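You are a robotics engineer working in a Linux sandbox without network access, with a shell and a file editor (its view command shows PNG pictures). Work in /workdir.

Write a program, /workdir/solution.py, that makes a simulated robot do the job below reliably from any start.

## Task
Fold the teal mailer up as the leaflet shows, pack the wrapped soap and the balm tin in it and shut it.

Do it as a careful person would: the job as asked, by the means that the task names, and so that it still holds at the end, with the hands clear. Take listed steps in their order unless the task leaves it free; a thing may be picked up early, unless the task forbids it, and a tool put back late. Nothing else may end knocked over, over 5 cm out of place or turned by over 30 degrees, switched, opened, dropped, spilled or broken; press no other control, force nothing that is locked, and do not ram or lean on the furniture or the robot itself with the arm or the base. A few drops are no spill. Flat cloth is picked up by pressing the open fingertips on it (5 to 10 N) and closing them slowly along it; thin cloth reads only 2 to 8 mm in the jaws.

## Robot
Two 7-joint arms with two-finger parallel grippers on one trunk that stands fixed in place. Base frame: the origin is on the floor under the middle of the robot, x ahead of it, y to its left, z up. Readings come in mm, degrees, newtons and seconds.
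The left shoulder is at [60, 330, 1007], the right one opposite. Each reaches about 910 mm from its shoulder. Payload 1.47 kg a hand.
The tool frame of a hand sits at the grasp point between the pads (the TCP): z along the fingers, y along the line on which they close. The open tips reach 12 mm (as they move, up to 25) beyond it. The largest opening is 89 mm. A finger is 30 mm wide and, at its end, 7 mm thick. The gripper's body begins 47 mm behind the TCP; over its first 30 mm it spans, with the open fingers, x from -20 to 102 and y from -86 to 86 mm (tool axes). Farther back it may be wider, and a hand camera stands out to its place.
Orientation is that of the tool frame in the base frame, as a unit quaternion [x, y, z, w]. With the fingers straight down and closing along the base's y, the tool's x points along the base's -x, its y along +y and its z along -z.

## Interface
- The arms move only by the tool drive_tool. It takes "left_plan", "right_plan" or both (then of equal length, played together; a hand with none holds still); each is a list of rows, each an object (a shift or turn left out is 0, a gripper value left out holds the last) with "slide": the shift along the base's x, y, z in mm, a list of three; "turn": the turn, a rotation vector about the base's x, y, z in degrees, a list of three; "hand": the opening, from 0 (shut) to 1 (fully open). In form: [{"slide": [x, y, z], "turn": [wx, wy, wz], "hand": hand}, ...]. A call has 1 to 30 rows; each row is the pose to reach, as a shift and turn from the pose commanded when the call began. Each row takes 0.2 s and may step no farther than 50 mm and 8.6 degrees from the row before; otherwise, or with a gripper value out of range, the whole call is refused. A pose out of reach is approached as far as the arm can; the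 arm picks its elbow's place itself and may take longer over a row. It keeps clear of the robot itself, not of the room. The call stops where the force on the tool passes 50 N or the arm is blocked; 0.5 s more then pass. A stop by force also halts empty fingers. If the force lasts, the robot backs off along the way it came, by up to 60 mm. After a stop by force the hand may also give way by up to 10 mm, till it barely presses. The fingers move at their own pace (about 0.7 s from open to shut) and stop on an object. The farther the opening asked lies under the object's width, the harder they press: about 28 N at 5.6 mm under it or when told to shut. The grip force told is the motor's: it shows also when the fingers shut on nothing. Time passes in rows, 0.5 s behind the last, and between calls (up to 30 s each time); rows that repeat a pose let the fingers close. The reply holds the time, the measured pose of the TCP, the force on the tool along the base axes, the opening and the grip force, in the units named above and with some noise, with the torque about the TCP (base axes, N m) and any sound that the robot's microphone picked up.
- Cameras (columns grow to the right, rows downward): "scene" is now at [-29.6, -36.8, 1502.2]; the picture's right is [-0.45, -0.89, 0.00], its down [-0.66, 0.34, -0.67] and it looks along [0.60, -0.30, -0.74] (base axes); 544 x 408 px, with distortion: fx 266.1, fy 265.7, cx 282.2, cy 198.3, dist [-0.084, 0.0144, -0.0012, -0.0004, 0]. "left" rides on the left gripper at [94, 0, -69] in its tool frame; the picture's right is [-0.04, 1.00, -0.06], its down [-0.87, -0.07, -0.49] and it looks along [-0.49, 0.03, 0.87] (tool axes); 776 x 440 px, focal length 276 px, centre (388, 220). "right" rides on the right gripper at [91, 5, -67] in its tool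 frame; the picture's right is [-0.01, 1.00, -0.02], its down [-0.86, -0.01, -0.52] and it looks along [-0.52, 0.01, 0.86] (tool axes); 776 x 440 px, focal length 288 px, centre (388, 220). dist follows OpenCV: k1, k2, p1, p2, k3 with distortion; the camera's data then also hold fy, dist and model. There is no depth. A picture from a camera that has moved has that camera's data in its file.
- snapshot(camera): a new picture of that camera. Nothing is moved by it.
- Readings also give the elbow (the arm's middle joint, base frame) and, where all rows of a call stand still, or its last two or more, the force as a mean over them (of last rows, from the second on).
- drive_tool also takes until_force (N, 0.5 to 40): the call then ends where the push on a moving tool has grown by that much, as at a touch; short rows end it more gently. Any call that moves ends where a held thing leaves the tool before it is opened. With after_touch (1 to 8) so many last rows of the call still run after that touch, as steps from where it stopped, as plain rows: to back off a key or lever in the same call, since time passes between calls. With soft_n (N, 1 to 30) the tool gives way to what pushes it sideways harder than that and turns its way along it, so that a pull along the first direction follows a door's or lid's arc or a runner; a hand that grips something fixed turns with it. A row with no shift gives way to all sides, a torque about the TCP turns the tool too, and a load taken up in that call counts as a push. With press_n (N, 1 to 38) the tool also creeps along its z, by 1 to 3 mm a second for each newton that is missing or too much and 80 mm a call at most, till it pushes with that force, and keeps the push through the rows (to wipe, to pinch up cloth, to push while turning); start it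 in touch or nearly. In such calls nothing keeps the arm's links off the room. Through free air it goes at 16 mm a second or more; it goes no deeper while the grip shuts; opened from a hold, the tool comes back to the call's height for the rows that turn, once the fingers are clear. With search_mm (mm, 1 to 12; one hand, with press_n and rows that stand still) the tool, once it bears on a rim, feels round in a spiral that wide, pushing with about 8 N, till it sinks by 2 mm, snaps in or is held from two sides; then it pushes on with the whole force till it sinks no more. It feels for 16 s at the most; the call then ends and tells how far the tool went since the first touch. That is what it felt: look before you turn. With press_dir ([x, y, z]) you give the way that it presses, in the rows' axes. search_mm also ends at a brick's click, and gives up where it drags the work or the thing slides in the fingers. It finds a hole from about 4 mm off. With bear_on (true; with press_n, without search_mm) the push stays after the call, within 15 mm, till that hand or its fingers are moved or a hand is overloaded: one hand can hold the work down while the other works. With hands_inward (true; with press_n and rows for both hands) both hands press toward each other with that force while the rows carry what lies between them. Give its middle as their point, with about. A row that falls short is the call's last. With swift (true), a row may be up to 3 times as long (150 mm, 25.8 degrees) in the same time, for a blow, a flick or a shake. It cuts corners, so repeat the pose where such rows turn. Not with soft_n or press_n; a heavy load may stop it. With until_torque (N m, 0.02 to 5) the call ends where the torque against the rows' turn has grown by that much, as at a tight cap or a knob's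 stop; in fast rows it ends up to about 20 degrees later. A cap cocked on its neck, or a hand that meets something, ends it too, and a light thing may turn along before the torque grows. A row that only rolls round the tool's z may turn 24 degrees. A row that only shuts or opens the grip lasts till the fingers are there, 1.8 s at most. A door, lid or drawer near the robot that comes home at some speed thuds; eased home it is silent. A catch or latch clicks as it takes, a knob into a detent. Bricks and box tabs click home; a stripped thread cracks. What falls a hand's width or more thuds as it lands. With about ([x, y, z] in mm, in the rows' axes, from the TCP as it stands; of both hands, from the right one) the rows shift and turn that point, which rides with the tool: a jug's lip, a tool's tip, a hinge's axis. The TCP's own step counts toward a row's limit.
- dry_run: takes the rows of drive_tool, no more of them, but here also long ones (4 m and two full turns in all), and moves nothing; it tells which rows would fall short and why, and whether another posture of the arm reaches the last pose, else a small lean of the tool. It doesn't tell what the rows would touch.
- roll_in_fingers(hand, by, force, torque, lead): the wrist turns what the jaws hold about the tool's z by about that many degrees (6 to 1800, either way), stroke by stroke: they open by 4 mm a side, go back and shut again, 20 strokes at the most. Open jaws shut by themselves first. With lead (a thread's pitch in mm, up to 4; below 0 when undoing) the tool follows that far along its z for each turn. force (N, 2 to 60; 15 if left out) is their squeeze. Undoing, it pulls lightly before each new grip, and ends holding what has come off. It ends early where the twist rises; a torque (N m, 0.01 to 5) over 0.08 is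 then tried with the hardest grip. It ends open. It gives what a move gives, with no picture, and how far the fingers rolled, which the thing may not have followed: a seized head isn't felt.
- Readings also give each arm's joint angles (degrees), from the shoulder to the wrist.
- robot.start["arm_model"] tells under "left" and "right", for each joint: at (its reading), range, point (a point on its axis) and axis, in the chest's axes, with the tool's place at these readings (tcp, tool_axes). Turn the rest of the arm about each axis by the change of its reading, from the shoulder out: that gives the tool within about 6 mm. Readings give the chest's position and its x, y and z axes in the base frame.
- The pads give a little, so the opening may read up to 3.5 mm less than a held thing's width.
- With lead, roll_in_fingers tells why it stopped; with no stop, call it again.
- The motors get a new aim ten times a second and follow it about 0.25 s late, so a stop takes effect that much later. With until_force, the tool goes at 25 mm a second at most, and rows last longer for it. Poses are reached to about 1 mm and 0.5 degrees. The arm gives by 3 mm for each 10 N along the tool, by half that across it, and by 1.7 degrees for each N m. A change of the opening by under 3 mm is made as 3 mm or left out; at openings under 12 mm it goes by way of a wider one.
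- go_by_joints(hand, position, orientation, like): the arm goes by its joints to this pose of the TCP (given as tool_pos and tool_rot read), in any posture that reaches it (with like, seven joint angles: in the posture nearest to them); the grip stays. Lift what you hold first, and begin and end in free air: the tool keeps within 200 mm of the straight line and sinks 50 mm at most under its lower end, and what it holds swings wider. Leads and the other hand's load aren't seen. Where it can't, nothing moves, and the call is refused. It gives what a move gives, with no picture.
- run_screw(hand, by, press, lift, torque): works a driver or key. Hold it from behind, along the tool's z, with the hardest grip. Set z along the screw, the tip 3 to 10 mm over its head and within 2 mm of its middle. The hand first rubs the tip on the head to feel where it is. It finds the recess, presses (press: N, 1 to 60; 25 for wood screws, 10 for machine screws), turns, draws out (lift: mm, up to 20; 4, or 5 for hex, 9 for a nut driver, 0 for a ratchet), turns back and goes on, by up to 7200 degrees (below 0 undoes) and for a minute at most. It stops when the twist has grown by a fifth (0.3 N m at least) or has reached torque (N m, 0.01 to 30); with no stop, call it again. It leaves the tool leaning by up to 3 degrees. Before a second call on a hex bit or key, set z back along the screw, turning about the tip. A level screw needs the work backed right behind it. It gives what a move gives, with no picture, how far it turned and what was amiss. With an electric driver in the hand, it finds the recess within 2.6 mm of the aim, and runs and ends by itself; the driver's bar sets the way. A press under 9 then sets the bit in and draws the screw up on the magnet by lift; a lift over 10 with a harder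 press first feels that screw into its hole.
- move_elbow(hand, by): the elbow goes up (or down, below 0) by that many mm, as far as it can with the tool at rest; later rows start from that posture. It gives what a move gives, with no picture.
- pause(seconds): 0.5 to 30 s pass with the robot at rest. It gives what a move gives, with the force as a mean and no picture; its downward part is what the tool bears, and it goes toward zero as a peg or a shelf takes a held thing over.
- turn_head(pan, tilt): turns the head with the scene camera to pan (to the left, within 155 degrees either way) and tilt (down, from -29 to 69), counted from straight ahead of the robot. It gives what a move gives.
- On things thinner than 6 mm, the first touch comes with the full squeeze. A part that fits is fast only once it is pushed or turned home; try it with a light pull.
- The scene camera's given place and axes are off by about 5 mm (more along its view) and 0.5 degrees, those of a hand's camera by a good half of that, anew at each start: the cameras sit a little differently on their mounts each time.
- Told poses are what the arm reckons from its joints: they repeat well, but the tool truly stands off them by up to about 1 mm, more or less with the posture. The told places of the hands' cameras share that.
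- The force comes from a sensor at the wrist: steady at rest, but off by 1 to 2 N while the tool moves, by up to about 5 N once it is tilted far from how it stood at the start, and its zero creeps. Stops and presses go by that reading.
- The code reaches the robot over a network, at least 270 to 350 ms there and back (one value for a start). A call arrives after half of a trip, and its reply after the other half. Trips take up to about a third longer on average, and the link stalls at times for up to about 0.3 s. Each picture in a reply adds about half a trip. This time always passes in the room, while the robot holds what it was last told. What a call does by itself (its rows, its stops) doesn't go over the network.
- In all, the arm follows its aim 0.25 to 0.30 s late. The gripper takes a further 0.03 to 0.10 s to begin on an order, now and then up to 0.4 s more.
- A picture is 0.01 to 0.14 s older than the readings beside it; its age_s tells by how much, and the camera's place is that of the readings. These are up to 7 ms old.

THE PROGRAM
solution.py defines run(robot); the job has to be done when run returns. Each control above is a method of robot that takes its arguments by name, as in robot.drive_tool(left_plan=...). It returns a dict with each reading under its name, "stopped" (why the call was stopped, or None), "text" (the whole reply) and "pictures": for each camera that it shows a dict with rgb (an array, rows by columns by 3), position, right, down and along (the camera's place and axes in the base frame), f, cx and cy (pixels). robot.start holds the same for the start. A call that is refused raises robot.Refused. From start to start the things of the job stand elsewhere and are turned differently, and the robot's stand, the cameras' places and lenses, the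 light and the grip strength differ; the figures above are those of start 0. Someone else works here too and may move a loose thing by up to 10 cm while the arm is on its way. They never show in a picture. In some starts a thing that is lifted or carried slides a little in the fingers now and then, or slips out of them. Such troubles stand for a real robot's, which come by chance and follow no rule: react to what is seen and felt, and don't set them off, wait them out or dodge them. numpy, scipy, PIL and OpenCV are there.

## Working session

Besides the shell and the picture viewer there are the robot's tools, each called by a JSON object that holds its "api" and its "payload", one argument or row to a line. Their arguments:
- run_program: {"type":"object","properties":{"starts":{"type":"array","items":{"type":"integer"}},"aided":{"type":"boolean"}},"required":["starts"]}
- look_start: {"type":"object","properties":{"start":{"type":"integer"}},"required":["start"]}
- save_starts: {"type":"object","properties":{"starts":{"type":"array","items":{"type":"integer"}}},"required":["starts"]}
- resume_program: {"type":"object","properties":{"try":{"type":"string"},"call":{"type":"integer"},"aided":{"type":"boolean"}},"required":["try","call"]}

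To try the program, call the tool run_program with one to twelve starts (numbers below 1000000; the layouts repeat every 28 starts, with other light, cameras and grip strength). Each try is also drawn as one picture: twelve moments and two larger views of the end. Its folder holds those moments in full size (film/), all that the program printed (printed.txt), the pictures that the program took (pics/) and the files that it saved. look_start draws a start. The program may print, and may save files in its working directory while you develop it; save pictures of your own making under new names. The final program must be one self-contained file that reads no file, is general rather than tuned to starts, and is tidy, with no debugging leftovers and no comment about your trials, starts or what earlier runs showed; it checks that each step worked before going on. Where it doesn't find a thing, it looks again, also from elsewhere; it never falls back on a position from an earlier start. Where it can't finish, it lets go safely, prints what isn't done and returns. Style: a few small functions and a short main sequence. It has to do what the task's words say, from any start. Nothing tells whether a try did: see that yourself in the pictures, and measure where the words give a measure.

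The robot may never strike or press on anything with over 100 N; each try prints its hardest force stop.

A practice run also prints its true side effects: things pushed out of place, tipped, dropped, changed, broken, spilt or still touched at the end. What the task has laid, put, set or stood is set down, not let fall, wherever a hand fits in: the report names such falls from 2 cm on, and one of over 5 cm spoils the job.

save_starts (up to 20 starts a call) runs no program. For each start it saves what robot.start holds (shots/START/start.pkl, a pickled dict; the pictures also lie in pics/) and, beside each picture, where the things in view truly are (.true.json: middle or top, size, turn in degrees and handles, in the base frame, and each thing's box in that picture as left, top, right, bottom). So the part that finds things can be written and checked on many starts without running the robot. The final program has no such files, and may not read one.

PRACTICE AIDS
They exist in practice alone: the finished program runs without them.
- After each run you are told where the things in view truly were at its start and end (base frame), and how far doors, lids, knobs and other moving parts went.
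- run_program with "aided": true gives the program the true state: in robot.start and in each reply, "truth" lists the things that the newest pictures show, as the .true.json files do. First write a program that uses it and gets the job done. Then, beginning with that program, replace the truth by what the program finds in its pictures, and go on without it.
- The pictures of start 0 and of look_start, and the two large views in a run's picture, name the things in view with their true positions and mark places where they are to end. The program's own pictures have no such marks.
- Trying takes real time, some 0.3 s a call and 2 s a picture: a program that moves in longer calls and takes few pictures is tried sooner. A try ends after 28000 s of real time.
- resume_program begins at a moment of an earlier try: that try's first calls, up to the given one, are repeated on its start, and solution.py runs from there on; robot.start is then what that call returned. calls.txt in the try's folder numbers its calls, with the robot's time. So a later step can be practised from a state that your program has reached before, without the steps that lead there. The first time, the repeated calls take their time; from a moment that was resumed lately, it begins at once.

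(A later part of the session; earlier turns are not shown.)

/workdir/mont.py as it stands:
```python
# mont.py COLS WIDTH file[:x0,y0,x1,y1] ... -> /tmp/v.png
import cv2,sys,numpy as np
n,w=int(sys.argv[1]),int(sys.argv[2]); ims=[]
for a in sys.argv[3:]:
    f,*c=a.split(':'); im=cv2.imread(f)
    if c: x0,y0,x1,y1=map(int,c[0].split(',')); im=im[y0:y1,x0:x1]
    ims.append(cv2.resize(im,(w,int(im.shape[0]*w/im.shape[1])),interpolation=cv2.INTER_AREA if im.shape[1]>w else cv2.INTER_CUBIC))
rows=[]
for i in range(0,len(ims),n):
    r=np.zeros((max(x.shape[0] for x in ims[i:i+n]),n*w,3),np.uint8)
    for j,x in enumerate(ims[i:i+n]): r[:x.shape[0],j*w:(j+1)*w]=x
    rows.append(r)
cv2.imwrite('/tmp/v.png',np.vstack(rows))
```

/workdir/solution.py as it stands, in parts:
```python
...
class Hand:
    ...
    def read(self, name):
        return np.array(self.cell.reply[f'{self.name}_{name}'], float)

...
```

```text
The mailer is folded, packed and shut.

start 142: the program ran to its end; ended at 1142 s after 513 calls; force stops 0; side effects: none; picture: runs/112_start142/film.png
truly, at the start (base frame, mm): teal mailer middle [552.0, -203.0, 749.0], turned -92.0 degrees; wrapped soap middle [588.0, -474.0, 757.0], turned 12.0 degrees; teal mailer inside top [556.0, -203.0, 750.0], turned -92.0 degrees; balm tin middle [713.0, -414.0, 756.0], turned 142.0 degrees; teal mailer left front ear middle [472.0, -84.0, 749.0], turned to -0.0 degrees (shut 90.0, open 0.0); teal mailer left wall top middle [559.0, -47.0, 749.0], turned to 0.0 degrees (shut 90.0, open 0.0); teal mailer left inner wall middle [560.0, -15.0, 749.0], turned to 0.0 degrees (shut 90.0, open 0.0); teal mailer left outer wall middle [557.0, -80.0, 749.0], turned to -0.0 degrees (shut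 90.0, open 0.0); scrap tin middle [441.0, 123.0, 762.0], turned -29.0 degrees; teal mailer front wall middle [466.0, -199.0, 749.0], turned to 0.0 degrees (shut 90.0, open 0.0); teal mailer left back ear middle [641.0, -92.0, 749.0], turned to 0.0 degrees (shut 90.0, open 0.0); teal mailer back wall middle [638.0, -207.0, 749.0], turned to -0.0 degrees (shut 90.0, open 0.0); teal mailer right front ear middle [462.0, -314.0, 749.0], turned to -0.0 degrees (shut 90.0, open 0.0); teal mailer left lid wing middle [728.0, -107.0, 749.0], turned to 0.0 degrees (shut 90.0, open 0.0); teal mailer right inner wall middle [544.0, -391.0, 749.0], turned to 0.0 degrees (shut 90.0, open 0.0); teal mailer right wall top middle [545.0, -359.0, 749.0], turned to 0.0 degrees (shut 90.0, open 0.0)
truly, at the end (base frame, mm): teal mailer right wall top middle [540.0, -254.0, 808.0], turned to 90.3 degrees (shut 90.0, open 0.0); teal mailer left wall top middle [581.0, -78.0, 808.0], turned to 91.6 degrees (shut 90.0, open 0.0); teal mailer right outer wall middle [539.0, -257.0, 779.0], turned to 89.5 degrees (shut 90.0, open 0.0); teal mailer right lid wing middle [542.0, -246.0, 784.0], turned to 89.0 degrees (shut 90.0, open 0.0); teal mailer left outer wall middle [582.0, -75.0, 779.0], turned to 89.5 degrees (shut 90.0, open 0.0); teal mailer left lid wing middle [580.0, -86.0, 784.0], turned to 89.0 degrees (shut 90.0, open 0.0); teal mailer lid middle [561.0, -166.0, 805.0], turned to 91.5 degrees (shut 90.0, open 0.0); teal mailer front wall middle [505.0, -153.0, 778.0], turned to 89.5 degrees (shut 90.0, open 0.0); scrap tin middle [441.0, 123.0, 762.0], turned -29.0 degrees; teal mailer back wall middle [615.0, -178.0, 778.0], turned to 90.9 degrees (shut 90.0, open 0.0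); knurled top nut middle [396.0, 332.0, 884.0], turned -75.0 degrees; chrome handle middle [365.0, 324.0, 867.0], turned -75.0 degrees; chrome dome middle [396.0, 332.0, 841.0], turned -75.0 degrees; leaflet middle [909.0, -46.0, 880.0], turned -67.0 degrees
truly, parts that move: teal mailer left front ear turns from 90 (shut) to 0 (open) degrees: -0 at the start, -6.5 to 138.6 on the way, 89.5 at the end; teal mailer left wall top turns from 90 (shut) to 0 (open) degrees: 0 at the start, -0.3 to 99.4 on the way, 91.6 at the end; teal mailer left inner wall turns from 90 (shut) to 0 (open) degrees: 0 at the start, 0 to 109.1 on the way, 87.7 at the end; teal mailer left outer wall turns from 90 (shut) to 0 (open) degrees: -0 at the start, -0 to 94.7 on the way, 89.5 at the end; teal mailer front wall turns from 90 (shut) to 0 (open) degrees: 0 at the start, 0 to 137.9 on the way, 89.5 at the end; teal mailer left back ear turns from 90 (shut) to 0 (open) degrees: 0 at the start, -5.3 to 137.1 on the way, 89.5 at the end; teal mailer back wall turns from 90 (shut) to 0 (open) degrees: -0 at the start, -0 to 91.3 on the way, 90.9 at the end; teal mailer right front ear turns from 90 (shut) to 0 (open) degrees: -0 at the start, -6.5 to 134.3 on the way, 89.5 at the end
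The mailer is folded, packed and shut.

start 143: the program ran to its end; ended at 1132 s after 488 calls; force stops 0; side effects: none; picture: runs/112_start143/film.png
truly, at the start (base frame, mm): teal mailer middle [540.0, 92.0, 737.0], turned -59.0 degrees; wrapped soap middle [655.0, -165.0, 745.0], turned -114.0 degrees; teal mailer inside top [544.0, 94.0, 738.0], turned -59.0 degrees; balm tin middle [850.0, -34.0, 744.0], turned 33.0 degrees; teal mailer left back ear middle [554.0, 234.0, 737.0], turned to 0.0 degrees (shut 90.0, open 0.0); teal mailer back wall middle [614.0, 136.0, 737.0], turned to -0.0 degrees (shut 90.0, open 0.0); teal mailer left outer wall middle [477.0, 197.0, 737.0], turned to -0.0 degrees (shut 90.0, open 0.0); teal mailer left lid wing middle [634.0, 269.0, 737.0], turned to 0.0 degrees (shut 90.0, open 0.0); teal mailer left wall top middle [460.0, 225.0, 737.0], turned to 0.0 degrees (shut 90.0, open 0.0); teal mailer lid middle [686.0, 180.0, 737.0], turned to -0.0 degrees (shut 90.0, open 0.0); teal mailer left inner wall middle [443.0, 253.0, 737.0], turned to 0.0 degrees (shut 90.0, open 0.0); teal mailer left front ear middle [409.0, 147.0, 737.0], turned to -0.0 degrees (shut 90.0, open 0.0); teal mailer front wall middle [467.0, 48.0, 737.0], turned to -0.0 degrees (shut 90.0, open 0.0); teal mailer tuck flap middle [756.0, 221.0, 737.0], turned to -0.0 degrees (shut 90.0, open 0.0); teal mailer right back ear middle [672.0, 37.0, 737.0], turned to 0.0 degrees (shut 90.0, open 0.0); teal mailer right lid wing middle [741.0, 91.0, 737.0], turned to 0.0 degrees (shut 90.0, open 0.0)
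truly, at the end (base frame, mm): teal mailer left wall top middle [582.0, 174.0, 796.0], turned to 90.3 degrees (shut 90.0, open 0.0); teal mailer right wall top middle [594.0, -6.0, 796.0], turned to 88.7 degrees (shut 90.0, open 0.0); teal mailer left outer wall middle [582.0, 177.0, 767.0], turned to 89.5 degrees (shut 90.0, open 0.0); teal mailer left lid wing middle [584.0, 166.0, 772.0], turned to 89.0 degrees (shut 90.0, open 0.0); teal mailer right outer wall middle [594.0, -10.0, 767.0], turned to 89.5 degrees (shut 90.0, open 0.0); teal mailer right lid wing middle [594.0, 1.0, 772.0], turned to 89.0 degrees (shut 90.0, open 0.0); teal mailer lid middle [589.0, 84.0, 793.0], turned to 91.5 degrees (shut 90.0, open 0.0); teal mailer front wall middle [531.0, 80.0, 766.0], turned to 89.5 degrees (shut 90.0, open 0.0); teal mailer back wall middle [644.0, 87.0, 766.0], turned to 90.9 degrees (shut 90.0, open 0.0); scrap tin middle [422.0, 423.0, 749.0], turned -60.0 degrees; leaflet middle [913.0, 349.0, 868.0], turned -56.0 degrees; knurled top nut middle [341.0, 587.0, 872.0], turned -60.0 degrees; chrome handle middle [313.0, 571.0, 855.0], turned -60.0 degrees; chrome dome middle [341.0, 587.0, 829.0], turned -60.0 degrees
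truly, parts that move: teal mailer left back ear turns from 90 (shut) to 0 (open) degrees: 0 at the start, -5.6 to 139.1 on the way, 89.5 at the end; teal mailer back wall turns from 90 (shut) to 0 (open) degrees: -0 at the start, -0 to 92.3 on the way, 90.9 at the end; teal mailer left outer wall turns from 90 (shut) to 0 (open) degrees: -0 at the start, -0 to 94.3 on the way, 89.5 at the end; teal mailer left lid wing turns from 90 (shut) to 0 (open) degrees: 0 at the start, -1.7 to 130.4 on the way, 89 at the end; teal mailer left wall top turns from 90 (shut) to 0 (open) degrees: 0 at the start, 0 to 99.6 on the way, 90.3 at the end; teal mailer lid turns from 90 (shut) to 0 (open) degrees: -0 at the start, -4.7 to 91.5 on the way, 91.5 at the end; teal mailer left inner wall turns from 90 (shut) to 0 (open) degrees: 0 at the start, 0 to 108.6 on the way, 89 at the end; teal mailer left front ear turns from 90 (shut) to 0 (open) degrees: -0 at the start, -7.8 to 136.1 on the way, 89.5 at the end
The mailer is folded, packed and shut.

start 144: the program ran to its end; ended at 1164 s after 529 calls; force stops 0; side effects: none; picture: runs/112_start144/film.png
truly, at the start (base frame, mm): teal mailer middle [526.0, -72.0, 733.0], turned 9.0 degrees; wrapped soap middle [498.0, -321.0, 742.0], turned -169.0 degrees; teal mailer inside top [525.0, -68.0, 735.0], turned 9.0 degrees; balm tin middle [343.0, -248.0, 741.0], turned -134.0 degrees; teal mailer lid middle [499.0, 96.0, 733.0], turned to -0.0 degrees (shut 90.0, open 0.0); teal mailer left lid wing middle [396.0, 81.0, 733.0], turned to 0.0 degrees (shut 90.0, open 0.0); teal mailer back wall middle [512.0, 13.0, 733.0], turned to -0.0 degrees (shut 90.0, open 0.0); teal mailer tuck flap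 middle [486.0, 176.0, 733.0], turned to -0.0 degrees (shut 90.0, open 0.0); teal mailer left back ear middle [399.0, -7.0, 733.0], turned to 0.0 degrees (shut 90.0, open 0.0); teal mailer right lid wing middle [601.0, 114.0, 733.0], turned to 0.0 degrees (shut 90.0, open 0.0); teal mailer right back ear middle [626.0, 30.0, 733.0], turned to 0.0 degrees (shut 90.0, open 0.0); teal mailer left outer wall middle [404.0, -91.0, 733.0], turned to -0.0 degrees (shut 90.0, open 0.0); teal mailer left wall top middle [372.0, -97.0, 733.0], turned to 0.0 degrees (shut 90.0, open 0.0); teal mailer left inner wall middle [340.0, -102.0, 733.0], turned to 0.0 degrees (shut 90.0, open 0.0); scrap tin middle [352.0, 290.0, 745.0], turned -108.0 degrees; teal mailer right outer wall middle [647.0, -52.0, 733.0], turned to -0.0 degrees (shut 90.0, open 0.0)
truly, at the end (base frame, mm): teal mailer right wall top middle [467.0, -98.0, 793.0], turned to 90.3 degrees (shut 90.0, open 0.0); teal mailer left wall top middle [472.0, 82.0, 792.0], turned to 92.6 degrees (shut 90.0, open 0.0); teal mailer right outer wall middle [467.0, -102.0, 763.0], turned to 89.5 degrees (shut 90.0, open 0.0); teal mailer right lid wing middle [468.0, -91.0, 768.0], turned to 89.0 degrees (shut 90.0, open 0.0); teal mailer left outer wall middle [472.0, 85.0, 763.0], turned to 89.5 degrees (shut 90.0, open 0.0); teal mailer right inner wall middle [467.0, -95.0, 763.0], turned to 89.0 degrees (shut 90.0, open 0.0); teal mailer left lid wing middle [472.0, 74.0, 769.0], turned to 89.0 degrees (shut 90.0, open 0.0); teal mailer left inner wall middle [472.0, 78.0, 763.0], turned to 86.7 degrees (shut 90.0, open 0.0); teal mailer lid middle [470.0, -8.0, 790.0], turned to 91.5 degrees (shut 90.0, open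 0.0); scrap tin middle [352.0, 290.0, 745.0], turned -108.0 degrees; teal mailer front wall middle [413.0, -7.0, 763.0], turned to 89.5 degrees (shut 90.0, open 0.0); teal mailer back wall middle [525.0, -10.0, 763.0], turned to 90.9 degrees (shut 90.0, open 0.0); knurled top nut middle [378.0, 448.0, 869.0], turned -83.0 degrees; chrome handle middle [346.0, 444.0, 852.0], turned -83.0 degrees; chrome dome middle [378.0, 448.0, 825.0], turned -83.0 degrees; leaflet middle [844.0, -21.0, 865.0], turned -78.0 degrees
truly, parts that move: teal mailer lid turns from 90 (shut) to 0 (open) degrees: -0 at the start, -6.3 to 91.5 on the way, 91.5 at the end; teal mailer left lid wing turns from 90 (shut) to 0 (open) degrees: 0 at the start, 0 to 130.1 on the way, 89 at the end; teal mailer back wall turns from 90 (shut) to 0 (open) degrees: -0 at the start, -0 to 92 on the way, 90.9 at the end; teal mailer tuck flap turns from 90 (shut) to 0 (open) degrees: -0 at the start, -0 to 126.3 on the way, 88.1 at the end; teal mailer left back ear turns from 90 (shut) to 0 (open) degrees: 0 at the start, -5 to 137.4 on the way, 89.5 at the end; teal mailer right lid wing turns from 90 (shut) to 0 (open) degrees: 0 at the start, -1.8 to 131 on the way, 89 at the end; teal mailer right back ear turns from 90 (shut) to 0 (open) degrees: 0 at the start, -5 to 135.9 on the way, 89.5 at the end; teal mailer left outer wall turns from 90 (shut) to 0 (open) degrees: -0 at the start, -0 to 94.3 on the way, 89.5 at the end
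pack: the wrapped soap is not where it was
The mailer is folded, packed and shut.

start 145: the program ran to its end; ended at 1146 s after 496 calls; force stops 0; side effects: none; picture: runs/112_start145/film.png
truly, at the start (base frame, mm): teal mailer middle [528.0, -193.0, 745.0], turned -53.0 degrees; wrapped soap middle [465.0, -381.0, 753.0], turned 8.0 degrees; teal mailer inside top [531.0, -191.0, 747.0], turned -53.0 degrees; balm tin middle [525.0, -454.0, 753.0], turned -59.0 degrees; teal mailer left back ear middle [527.0, -51.0, 745.0], turned to 0.0 degrees (shut 90.0, open 0.0); teal mailer left wall top middle [435.0, -68.0, 745.0], turned to 0.0 degrees (shut 90.0, open 0.0); teal mailer left lid wing middle [604.0, -8.0, 745.0], turned to 0.0 degrees (shut 90.0, open 0.0); teal mailer left outer wall middle [455.0, -94.0, 745.0], turned to -0.0 degrees (shut 90.0, open 0.0); teal mailer left inner wall middle [416.0, -42.0, 745.0], turned to 0.0 degrees (shut 90.0, open 0.0); teal mailer back wall middle [597.0, -142.0, 745.0], turned to -0.0 degrees (shut 90.0, open 0.0); teal mailer lid middle [665.0, -92.0, 745.0], turned to -0.0 degrees (shut 90.0, open 0.0); teal mailer left front ear middle [391.0, -152.0, 745.0], turned to -0.0 degrees (shut 90.0, open 0.0); scrap tin middle [436.0, 167.0, 757.0], turned -114.0 degrees; teal mailer tuck flap middle [730.0, -43.0, 745.0], turned to -0.0 degrees (shut 90.0, open 0.0); teal mailer front wall middle [459.0, -244.0, 745.0], turned to 0.0 degrees (shut 90.0, open 0.0); teal mailer right front ear middle [528.0, -336.0, 745.0], turned to -0.0 degrees (shut 90.0, open 0.0)
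truly, at the end (base frame, mm): teal mailer right wall top middle [525.0, -213.0, 804.0], turned to 88.3 degrees (shut 90.0, open 0.0); teal mailer left wall top middle [559.0, -35.0, 804.0], turned to 91.1 degrees (shut 90.0, open 0.0); teal mailer right outer wall middle [525.0, -216.0, 775.0], turned to 89.5 degrees (shut 90.0, open 0.0); teal mailer right lid wing middle [528.0, -205.0, 780.0], turned to 89.0 degrees (shut 90.0, open 0.0); teal mailer left outer wall middle [560.0, -32.0, 775.0], turned to 89.5 degrees (shut 90.0, open 0.0); teal mailer left lid wing middle [559.0, -43.0, 780.0], turned to 89.0 degrees (shut 90.0, open 0.0); teal mailer lid middle [543.0, -124.0, 802.0], turned to 91.5 degrees (shut 90.0, open 0.0); teal mailer front wall middle [487.0, -113.0, 775.0], turned to 89.5 degrees (shut 90.0, open 0.0); scrap tin middle [438.0, 180.0, 757.0], turned -106.0 degrees; teal mailer back wall middle [597.0, -135.0, 775.0], turned to 90.9 degrees (shut 90.0, open 0.0); knurled top nut middle [435.0, 394.0, 880.0], turned -82.0 degrees; chrome handle middle [403.0, 390.0, 864.0], turned -82.0 degrees; chrome dome middle [435.0, 394.0, 837.0], turned -82.0 degrees; leaflet middle [907.0, -134.0, 876.0], turned -85.0 degrees
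truly, parts that move: teal mailer left back ear turns from 90 (shut) to 0 (open) degrees: 0 at the start, -3.6 to 137.7 on the way, 89.5 at the end; teal mailer left wall top turns from 90 (shut) to 0 (open) degrees: 0 at the start, -0.3 to 99.3 on the way, 91.1 at the end; teal mailer left lid wing turns from 90 (shut) to 0 (open) degrees: 0 at the start, 0 to 133 on the way, 89 at the end; teal mailer left outer wall turns from 90 (shut) to 0 (open) degrees: -0 at the start, -0.4 to 94.8 on the way, 89.5 at the end; teal mailer left inner wall turns from 90 (shut) to 0 (open) degrees: 0 at the start, 0 to 108.6 on the way, 88.2 at the end; teal mailer back wall turns from 90 (shut) to 0 (open) degrees: -0 at the start, -0 to 91.3 on the way, 90.9 at the end; teal mailer lid turns from 90 (shut) to 0 (open) degrees: -0 at the start, -0 to 91.5 on the way, 91.5 at the end; teal mailer left front ear turns from 90 (shut) to 0 (open) degrees: -0 at the start, -5.7 to 138.8 on the way, 89.5 at the end
The mailer is folded, packed and shut.

start 146: the program ran to its end; ended at 1111 s after 480 calls; force stops 0; side effects: none; picture: runs/112_start146/film.png
truly, at the start (base frame, mm): teal mailer middle [417.0, -155.0, 736.0], turned -122.0 degrees; wrapped soap middle [411.0, -508.0, 744.0], turned -30.0 degrees; teal mailer inside top [421.0, -157.0, 738.0], turned -122.0 degrees; balm tin middle [587.0, -507.0, 744.0], turned 9.0 degrees; teal mailer left outer wall middle [482.0, -51.0, 736.0], turned to -0.0 degrees (shut 90.0, open 0.0); teal mailer left wall top middle [499.0, -23.0, 736.0], turned to 0.0 degrees (shut 90.0, open 0.0); teal mailer left front ear middle [405.0, -13.0, 736.0], turned to -0.0 degrees (shut 90.0, open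 0.0); teal mailer left inner wall middle [516.0, 5.0, 736.0], turned to 0.0 degrees (shut 90.0, open 0.0); teal mailer left back ear middle [550.0, -102.0, 736.0], turned to 0.0 degrees (shut 90.0, open 0.0); teal mailer front wall middle [344.0, -111.0, 736.0], turned to 0.0 degrees (shut 90.0, open 0.0); teal mailer back wall middle [491.0, -200.0, 736.0], turned to -0.0 degrees (shut 90.0, open 0.0); teal mailer left lid wing middle [617.0, -157.0, 736.0], turned to 0.0 degrees (shut 90.0, open 0.0); teal mailer right lid wing middle [509.0, -333.0, 736.0], turned to 0.0 degrees (shut 90.0, open 0.0); scrap tin middle [362.0, 105.0, 749.0], turned -105.0 degrees; teal mailer right back ear middle [429.0, -298.0, 736.0], turned to 0.0 degrees (shut 90.0, open 0.0); teal mailer lid middle [563.0, -244.0, 736.0], turned to -0.0 degrees (shut 90.0, open 0.0)
truly, at the end (base frame, mm): teal mailer right wall top middle [546.0, -253.0, 796.0], turned to 89.0 degrees (shut 90.0, open 0.0); teal mailer left wall top middle [576.0, -75.0, 795.0], turned to 91.3 degrees (shut 90.0, open 0.0); teal mailer right outer wall middle [545.0, -257.0, 766.0], turned to 89.5 degrees (shut 90.0, open 0.0); teal mailer right lid wing middle [548.0, -246.0, 771.0], turned to 89.0 degrees (shut 90.0, open 0.0); teal mailer left outer wall middle [577.0, -72.0, 766.0], turned to 89.5 degrees (shut 90.0, open 0.0); teal mailer left lid wing middle [576.0, -83.0, 772.0], turned to 89.0 degrees (shut 90.0, open 0.0); teal mailer lid middle [562.0, -164.0, 793.0], turned to 91.5 degrees (shut 90.0, open 0.0); teal mailer front wall middle [505.0, -155.0, 766.0], turned to 89.5 degrees (shut 90.0, open 0.0); teal mailer back wall middle [616.0, -174.0, 766.0], turned to 90.9 degrees (shut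 90.0, open 0.0); scrap tin middle [362.0, 105.0, 749.0], turned -105.0 degrees; knurled top nut middle [431.0, 294.0, 872.0], turned -85.0 degrees; leaflet middle [828.0, -70.0, 868.0], turned -85.0 degrees; chrome handle middle [399.0, 292.0, 855.0], turned -85.0 degrees; chrome dome middle [431.0, 294.0, 828.0], turned -85.0 degrees
truly, parts that move: teal mailer left outer wall turns from 90 (shut) to 0 (open) degrees: -0 at the start, -0 to 94.4 on the way, 89.5 at the end; teal mailer left wall top turns from 90 (shut) to 0 (open) degrees: 0 at the start, -0.3 to 99.5 on the way, 91.3 at the end; teal mailer left front ear turns from 90 (shut) to 0 (open) degrees: -0 at the start, -6 to 138.2 on the way, 89.5 at the end; teal mailer left inner wall turns from 90 (shut) to 0 (open) degrees: 0 at the start, 0 to 108.3 on the way, 88 at the end; teal mailer left back ear turns from 90 (shut) to 0 (open) degrees: 0 at the start, -5.8 to 135 on the way, 89.5 at the end; teal mailer front wall turns from 90 (shut) to 0 (open) degrees: 0 at the start, 0 to 137.7 on the way, 89.5 at the end; teal mailer back wall turns from 90 (shut) to 0 (open) degrees: -0 at the start, -0 to 92.2 on the way, 90.9 at the end; teal mailer left lid wing turns from 90 (shut) to 0 (open) degrees: 0 at the start, 0 to 133.3 on the way, 89 at the end
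The mailer is folded, packed and shut.

start 147: the program ran to its end; ended at 1071 s after 483 calls; force stops 0; side effects: none; picture: runs/112_start147/film.png
truly, at the start (base frame, mm): teal mailer middle [400.0, -107.0, 732.0], turned -91.0 degrees; wrapped soap middle [539.0, -270.0, 740.0], turned 1.0 degrees; teal mailer inside top [404.0, -107.0, 733.0], turned -91.0 degrees; balm tin middle [492.0, -392.0, 740.0], turned 86.0 degrees; teal mailer right inner wall middle [396.0, -295.0, 732.0], turned to 0.0 degrees (shut 90.0, open 0.0); teal mailer right wall top middle [397.0, -262.0, 732.0], turned to 0.0 degrees (shut 90.0, open 0.0); teal mailer right outer wall middle [397.0, -230.0, 732.0], turned to -0.0 degrees (shut 90.0, open 0.0); teal mailer right front ear middle [313.0, -219.0, 732.0], turned to -0.0 degrees (shut 90.0, open 0.0); teal mailer left back ear middle [488.0, 6.0, 732.0], turned to 0.0 degrees (shut 90.0, open 0.0); teal mailer left outer wall middle [403.0, 16.0, 732.0], turned to -0.0 degrees (shut 90.0, open 0.0); teal mailer back wall middle [486.0, -109.0, 732.0], turned to -0.0 degrees (shut 90.0, open 0.0); teal mailer left wall top middle [404.0, 49.0, 732.0], turned to 0.0 degrees (shut 90.0, open 0.0); teal mailer right back ear middle [482.0, -223.0, 732.0], turned to 0.0 degrees (shut 90.0, open 0.0); teal mailer left lid wing middle [574.0, -7.0, 732.0], turned to 0.0 degrees (shut 90.0, open 0.0); teal mailer left inner wall middle [405.0, 82.0, 732.0], turned to 0.0 degrees (shut 90.0, open 0.0); teal mailer lid middle [571.0, -111.0, 732.0], turned to -0.0 degrees (shut 90.0, open 0.0)
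truly, at the end (base frame, mm): teal mailer right wall top middle [510.0, -170.0, 791.0], turned to 88.3 degrees (shut 90.0, open 0.0); teal mailer left wall top middle [531.0, 10.0, 791.0], turned to 90.4 degrees (shut 90.0, open 0.0); teal mailer right outer wall middle [510.0, -173.0, 761.0], turned to 89.5 degrees (shut 90.0, open 0.0); teal mailer right lid wing middle [512.0, -162.0, 767.0], turned to 89.0 degrees (shut 90.0, open 0.0); teal mailer right inner wall middle [511.0, -166.0, 762.0], turned to 91.0 degrees (shut 90.0, open 0.0); teal mailer left outer wall middle [531.0, 13.0, 761.0], turned to 89.5 degrees (shut 90.0, open 0.0); teal mailer left lid wing middle [531.0, 2.0, 767.0], turned to 89.0 degrees (shut 90.0, open 0.0); teal mailer left inner wall middle [530.0, 6.0, 762.0], turned to 88.9 degrees (shut 90.0, open 0.0); teal mailer lid middle [521.0, -80.0, 788.0], turned to 91.5 degrees (shut 90.0, open 0.0); teal mailer front wall middle [464.0, -74.0, 761.0], turned to 89.5 degrees (shut 90.0, open 0.0); scrap tin middle [380.0, 216.0, 744.0], turned -70.0 degrees; teal mailer back wall middle [576.0, -86.0, 761.0], turned to 90.9 degrees (shut 90.0, open 0.0); knurled top nut middle [367.0, 401.0, 867.0], turned -84.0 degrees; chrome handle middle [335.0, 397.0, 850.0], turned -84.0 degrees; chrome dome middle [367.0, 401.0, 824.0], turned -84.0 degrees; leaflet middle [817.0, -151.0, 863.0], turned -90.0 degrees
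truly, parts that move: teal mailer right inner wall turns from 90 (shut) to 0 (open) degrees: 0 at the start, 0 to 108.3 on the way, 91 at the end; teal mailer right wall top turns from 90 (shut) to 0 (open) degrees: 0 at the start, 0 to 98.5 on the way, 88.3 at the end; teal mailer right outer wall turns from 90 (shut) to 0 (open) degrees: -0 at the start, -0 to 94 on the way, 89.5 at the end; teal mailer right front ear turns from 90 (shut) to 0 (open) degrees: -0 at the start, -5 to 132.9 on the way, 89.5 at the end; teal mailer left back ear turns from 90 (shut) to 0 (open) degrees: 0 at the start, -5.3 to 136.7 on the way, 89.5 at the end; teal mailer left outer wall turns from 90 (shut) to 0 (open) degrees: -0 at the start, -0 to 94.3 on the way, 89.5 at the end; teal mailer back wall turns from 90 (shut) to 0 (open) degrees: -0 at the start, -0 to 91.9 on the way, 90.9 at the end; teal mailer left wall top turns from 90 (shut) to 0 (open) degrees: 0 at the start, -0.3 to 99.2 on the way, 90.4 at the end
The mailer is folded, packed and shut.

start 165: the program ran to its end; ended at 1175 s after 522 calls; force stops 0; side effects: none; picture: runs/112_start165/film.png
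truly, at the start (base frame, mm): teal mailer middle [426.0, -178.0, 734.0], turned -9.0 degrees; wrapped soap middle [329.0, -422.0, 742.0], turned -90.0 degrees; teal mailer inside top [427.0, -174.0, 736.0], turned -9.0 degrees; balm tin middle [429.0, -355.0, 742.0], turned 171.0 degrees; teal mailer back wall middle [441.0, -93.0, 734.0], turned to -0.0 degrees (shut 90.0, open 0.0); teal mailer lid middle [454.0, -9.0, 734.0], turned to -0.0 degrees (shut 90.0, open 0.0); teal mailer right back ear middle [554.0, -113.0, 734.0], turned to 0.0 degrees (shut 90.0, open 0.0); teal mailer right lid wing middle [557.0, -26.0, 734.0], turned to 0.0 degrees (shut 90.0, open 0.0); teal mailer left back ear middle [327.0, -75.0, 734.0], turned to 0.0 degrees (shut 90.0, open 0.0); teal mailer left lid wing middle [352.0, 8.0, 734.0], turned to 0.0 degrees (shut 90.0, open 0.0); teal mailer right outer wall middle [548.0, -198.0, 734.0], turned to -0.0 degrees (shut 90.0, open 0.0); teal mailer tuck flap middle [468.0, 70.0, 734.0], turned to -0.0 degrees (shut 90.0, open 0.0); teal mailer left outer wall middle [305.0, -157.0, 734.0], turned to -0.0 degrees (shut 90.0, open 0.0); teal mailer right wall top middle [580.0, -203.0, 734.0], turned to 0.0 degrees (shut 90.0, open 0.0); teal mailer front wall middle [412.0, -262.0, 734.0], turned to 0.0 degrees (shut 90.0, open 0.0); teal mailer left wall top middle [273.0, -152.0, 734.0], turned to -0.0 degrees (shut 90.0, open 0.0)
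truly, at the end (base frame, mm): teal mailer right wall top middle [529.0, -215.0, 794.0], turned to 89.6 degrees (shut 90.0, open 0.0); teal mailer left wall top middle [564.0, -38.0, 793.0], turned to 91.3 degrees (shut 90.0, open 0.0); teal mailer right outer wall middle [528.0, -218.0, 764.0], turned to 89.5 degrees (shut 90.0, open 0.0); teal mailer right lid wing middle [531.0, -208.0, 769.0], turned to 89.0 degrees (shut 90.0, open 0.0); teal mailer left outer wall middle [565.0, -35.0, 764.0], turned to 89.5 degrees (shut 90.0, open 0.0); teal mailer left lid wing middle [563.0, -46.0, 770.0], turned to 89.0 degrees (shut 90.0, open 0.0); teal mailer left inner wall middle [563.0, -42.0, 764.0], turned to 88.0 degrees (shut 90.0, open 0.0); teal mailer lid middle [547.0, -127.0, 791.0], turned to 91.5 degrees (shut 90.0, open 0.0); teal mailer front wall middle [491.0, -115.0, 764.0], turned to 89.5 degrees (shut 90.0, open 0.0); scrap tin middle [444.0, 173.0, 747.0], turned -113.0 degrees; teal mailer back wall middle [601.0, -138.0, 764.0], turned to 90.9 degrees (shut 90.0, open 0.0); knurled top nut middle [487.0, 332.0, 870.0], turned -97.0 degrees; chrome handle middle [454.0, 336.0, 853.0], turned -97.0 degrees; chrome dome middle [487.0, 332.0, 826.0], turned -97.0 degrees; leaflet middle [807.0, -229.0, 866.0], turned -94.0 degrees
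truly, parts that move: teal mailer back wall turns from 90 (shut) to 0 (open) degrees: -0 at the start, -0 to 92.4 on the way, 90.9 at the end; teal mailer lid turns from 90 (shut) to 0 (open) degrees: -0 at the start, -5.2 to 91.5 on the way, 91.5 at the end; teal mailer right back ear turns from 90 (shut) to 0 (open) degrees: 0 at the start, -5.3 to 132.8 on the way, 89.5 at the end; teal mailer right lid wing turns from 90 (shut) to 0 (open) degrees: 0 at the start, -2.5 to 129 on the way, 89 at the end; teal mailer left back ear turns from 90 (shut) to 0 (open) degrees: 0 at the start, -5.3 to 136.8 on the way, 89.5 at the end; teal mailer left lid wing turns from 90 (shut) to 0 (open) degrees: 0 at the start, 0 to 130.2 on the way, 89 at the end; teal mailer right outer wall turns from 90 (shut) to 0 (open) degrees: -0 at the start, -0 to 94.1 on the way, 89.5 at the end; teal mailer tuck flap turns from 90 (shut) to 0 (open) degrees: -0 at the start, -0 to 127.3 on the way, 88.1 at the end
The mailer is folded, packed and shut.
```

```bash
cd /workdir; cat /tmp/lastin.py; python3 mont.py 4 400 $(python3 /tmp/lastin.py 112); cp /tmp/v.png /tmp/v_in.png; python3 mont.py 4 400 $(for d in runs/112_start*; do ls $d/pics/*scene.png | tail -1; done); cp /tmp/v.png /tmp/v_end.png; for d in runs/112_start*; do echo $d; cat $d/printed.txt; done
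```

```text
import sys,glob,os,re
out=[]
for d in sorted(glob.glob(f'/workdir/runs/{sys.argv[1]}_start*')):
    fs=sorted(os.listdir(d+'/pics'))
    fs=[f for f in fs if f.endswith('.png')]
    nums={int(f.split('_')[0]):f for f in fs}
    solo=[n for n,f in nums.items() if 'right' in f and not nums.get(n-1,'').endswith('scene.png')]
    out.append(f"{d}/pics/{nums[max(solo)]}")
print(' '.join(o+':180,40,600,400' for o in out))
runs/112_start139
The mailer is folded, packed and shut.
runs/112_start140
The mailer is folded, packed and shut.
runs/112_start141
The mailer is folded, packed and shut.
runs/112_start142
The mailer is folded, packed and shut.
runs/112_start143
The mailer is folded, packed and shut.
runs/112_start144
pack: the wrapped soap is not where it was
The mailer is folded, packed and shut.
runs/112_start145
The mailer is folded, packed and shut.
runs/112_start146
The mailer is folded, packed and shut.
runs/112_start147
The mailer is folded, packed and shut.
runs/112_start165
The mailer is folded, packed and shut.
```

View /tmp/v_in.png

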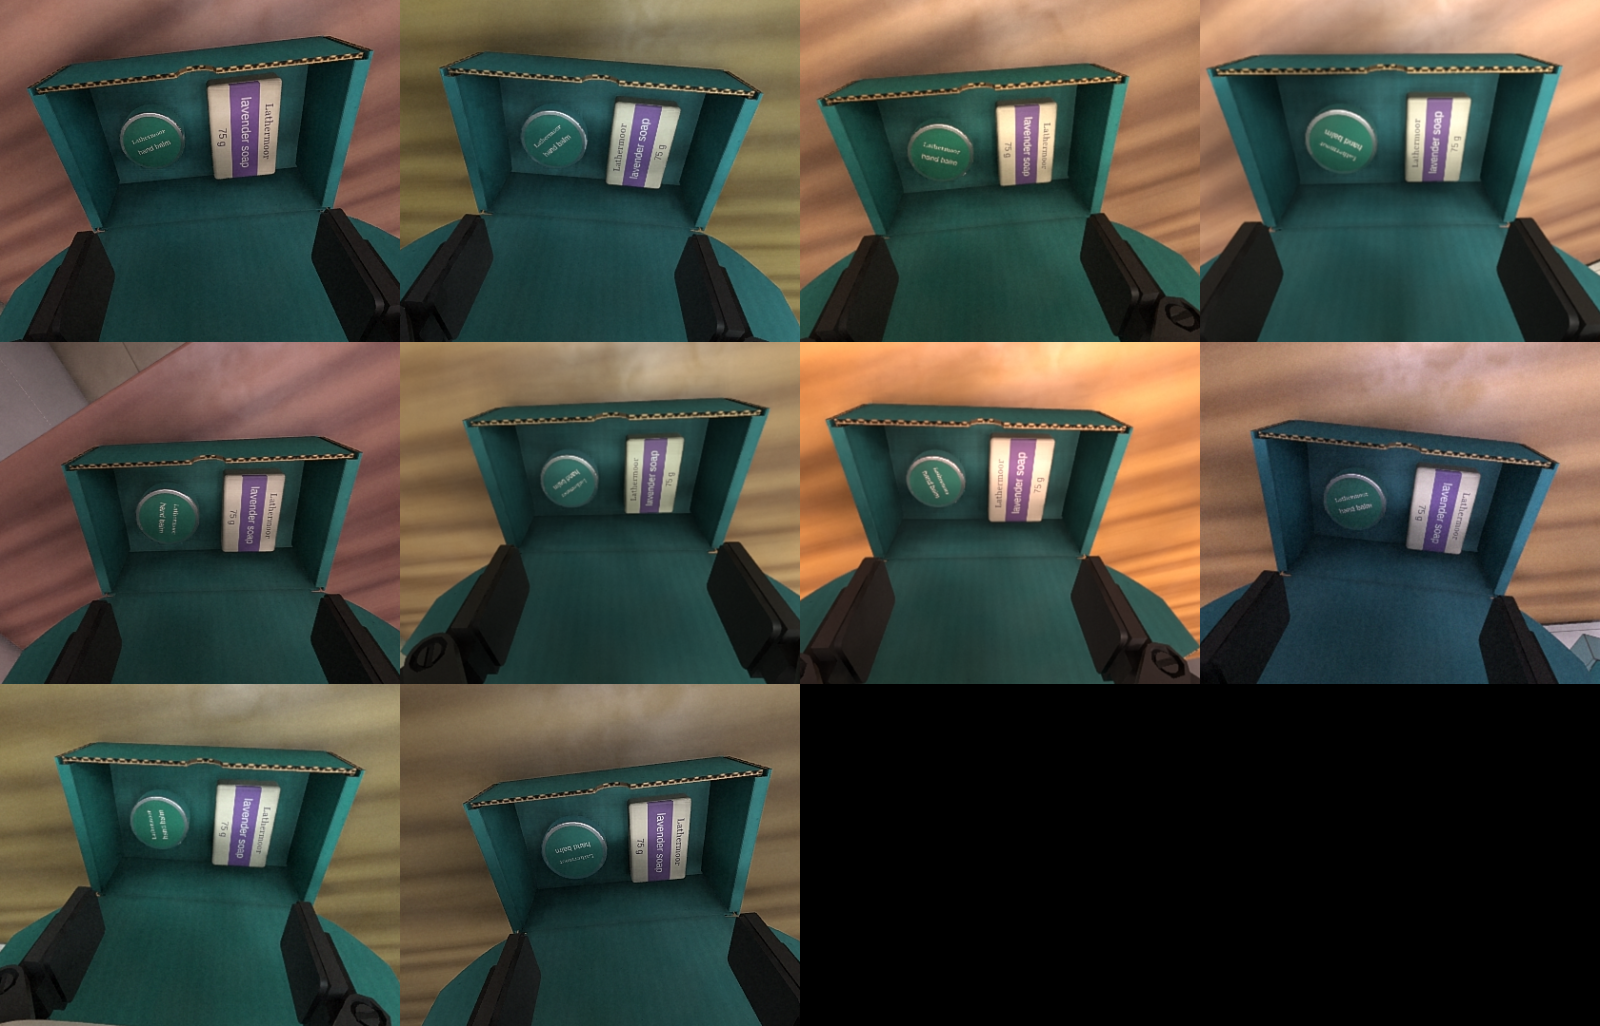

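View /tmp/v_end.png

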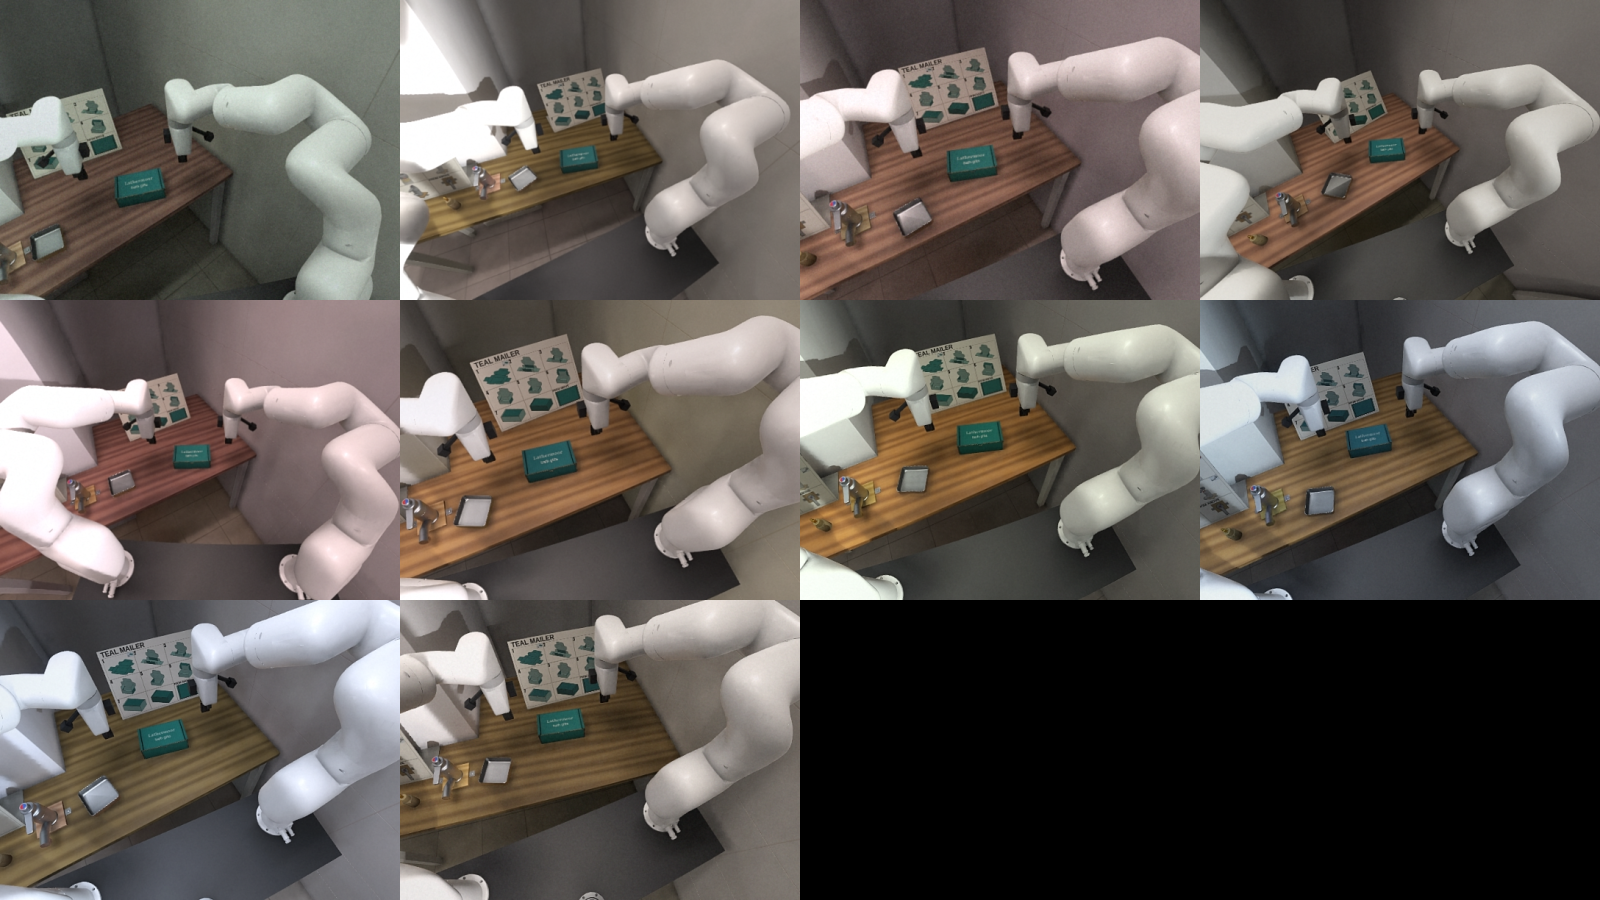

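```bash
cd /workdir; cmp solution.py dev/final_112.py && echo same-as-tested; grep -n "open(\|pickle\|truth\|#.*start\b" solution.py; python3 - <<'E'
import ast,re
s=open('/workdir/solution.py').read(); t=ast.parse(s)
names=[n.name for n in ast.walk(t) if isinstance(n,(ast.FunctionDef,ast.ClassDef))]
print('unused:',[n for n in set(names) if len(re.findall(r'\b'+n+r'\b',s))<2 and not n.startswith('__')])
E
grep -n -B22 -A12 "is not where it was" solution.py | head -90
```

```text
same-as-tested
unused: []
1404-    """Looks for an item from beside the box, turning the hand's camera round till it is seen."""
1405-    cell = hand.cell
1406-    for camera in (None, 90, 30, 150, 210, FORWARD):
1407-        hand.park(camera)
1408-        if name in cell.table.spot_goods(cell.look(), cell.mailer):
1409-            return
1410-    raise Failed(f'the {name} is not to be seen')
1411-
1412-
1413-def come_down(hand, name, pose, heights):
1414-    """Goes to just above a pose at an item in stages, looking at each whether it still lies there."""
1415-    if pose is None:
1416-        raise Failed(f'no room for the hand at the {name}')
1417-    goods = hand.cell.table.goods
1418-    hand.park(pose[3] - hand.bearing(pose[:3]) + hand.bearing(hand.pose[:3]) - hand.cell.mailer['yaw'])
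1419-    hand.travel(raised(pose, 160), 160)
1420-    for height in heights:
1421-        before = goods[name]
1422-        seen = follow_item(hand, name)
1423-        shift = goods[name].centre - before.centre
1424-        turned = 0 if before.heading is None else wrapped(goods[name].heading - before.heading, period=180)
1425-        if not seen or np.linalg.norm(shift) > 15 or abs(turned) > 15:
1426:            raise Failed(f'the {name} is not where it was')
1427-        pose = pose + np.r_[shift, turned, 0, 0, 0]
1428-        hand.go(raised(pose, height), raised(pose, height))
1429-    return pose
1430-
1431-
1432-def draw_out(hand, name):
1433-    """Drags an item that can't be gripped where it lies to where it can, with the fingertips on its top."""
1434-    table = hand.cell.table
1435-    item = table.goods[name]
1436-
1437-    def helps(shift):
1438-        moved = item._replace(centre=item.centre + shift)
```

View /workdir/runs/112_start144/film.png

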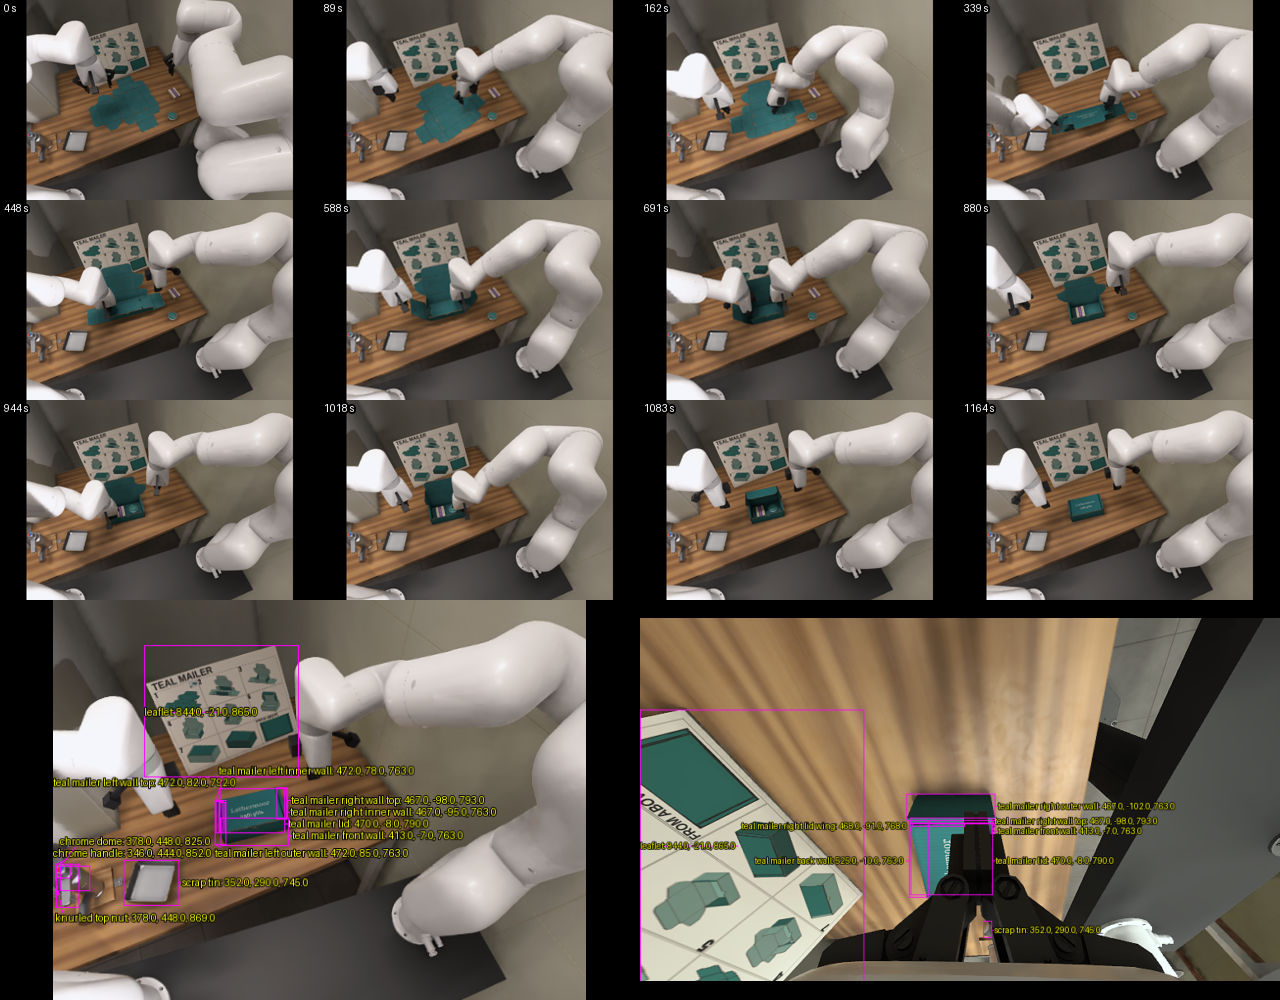

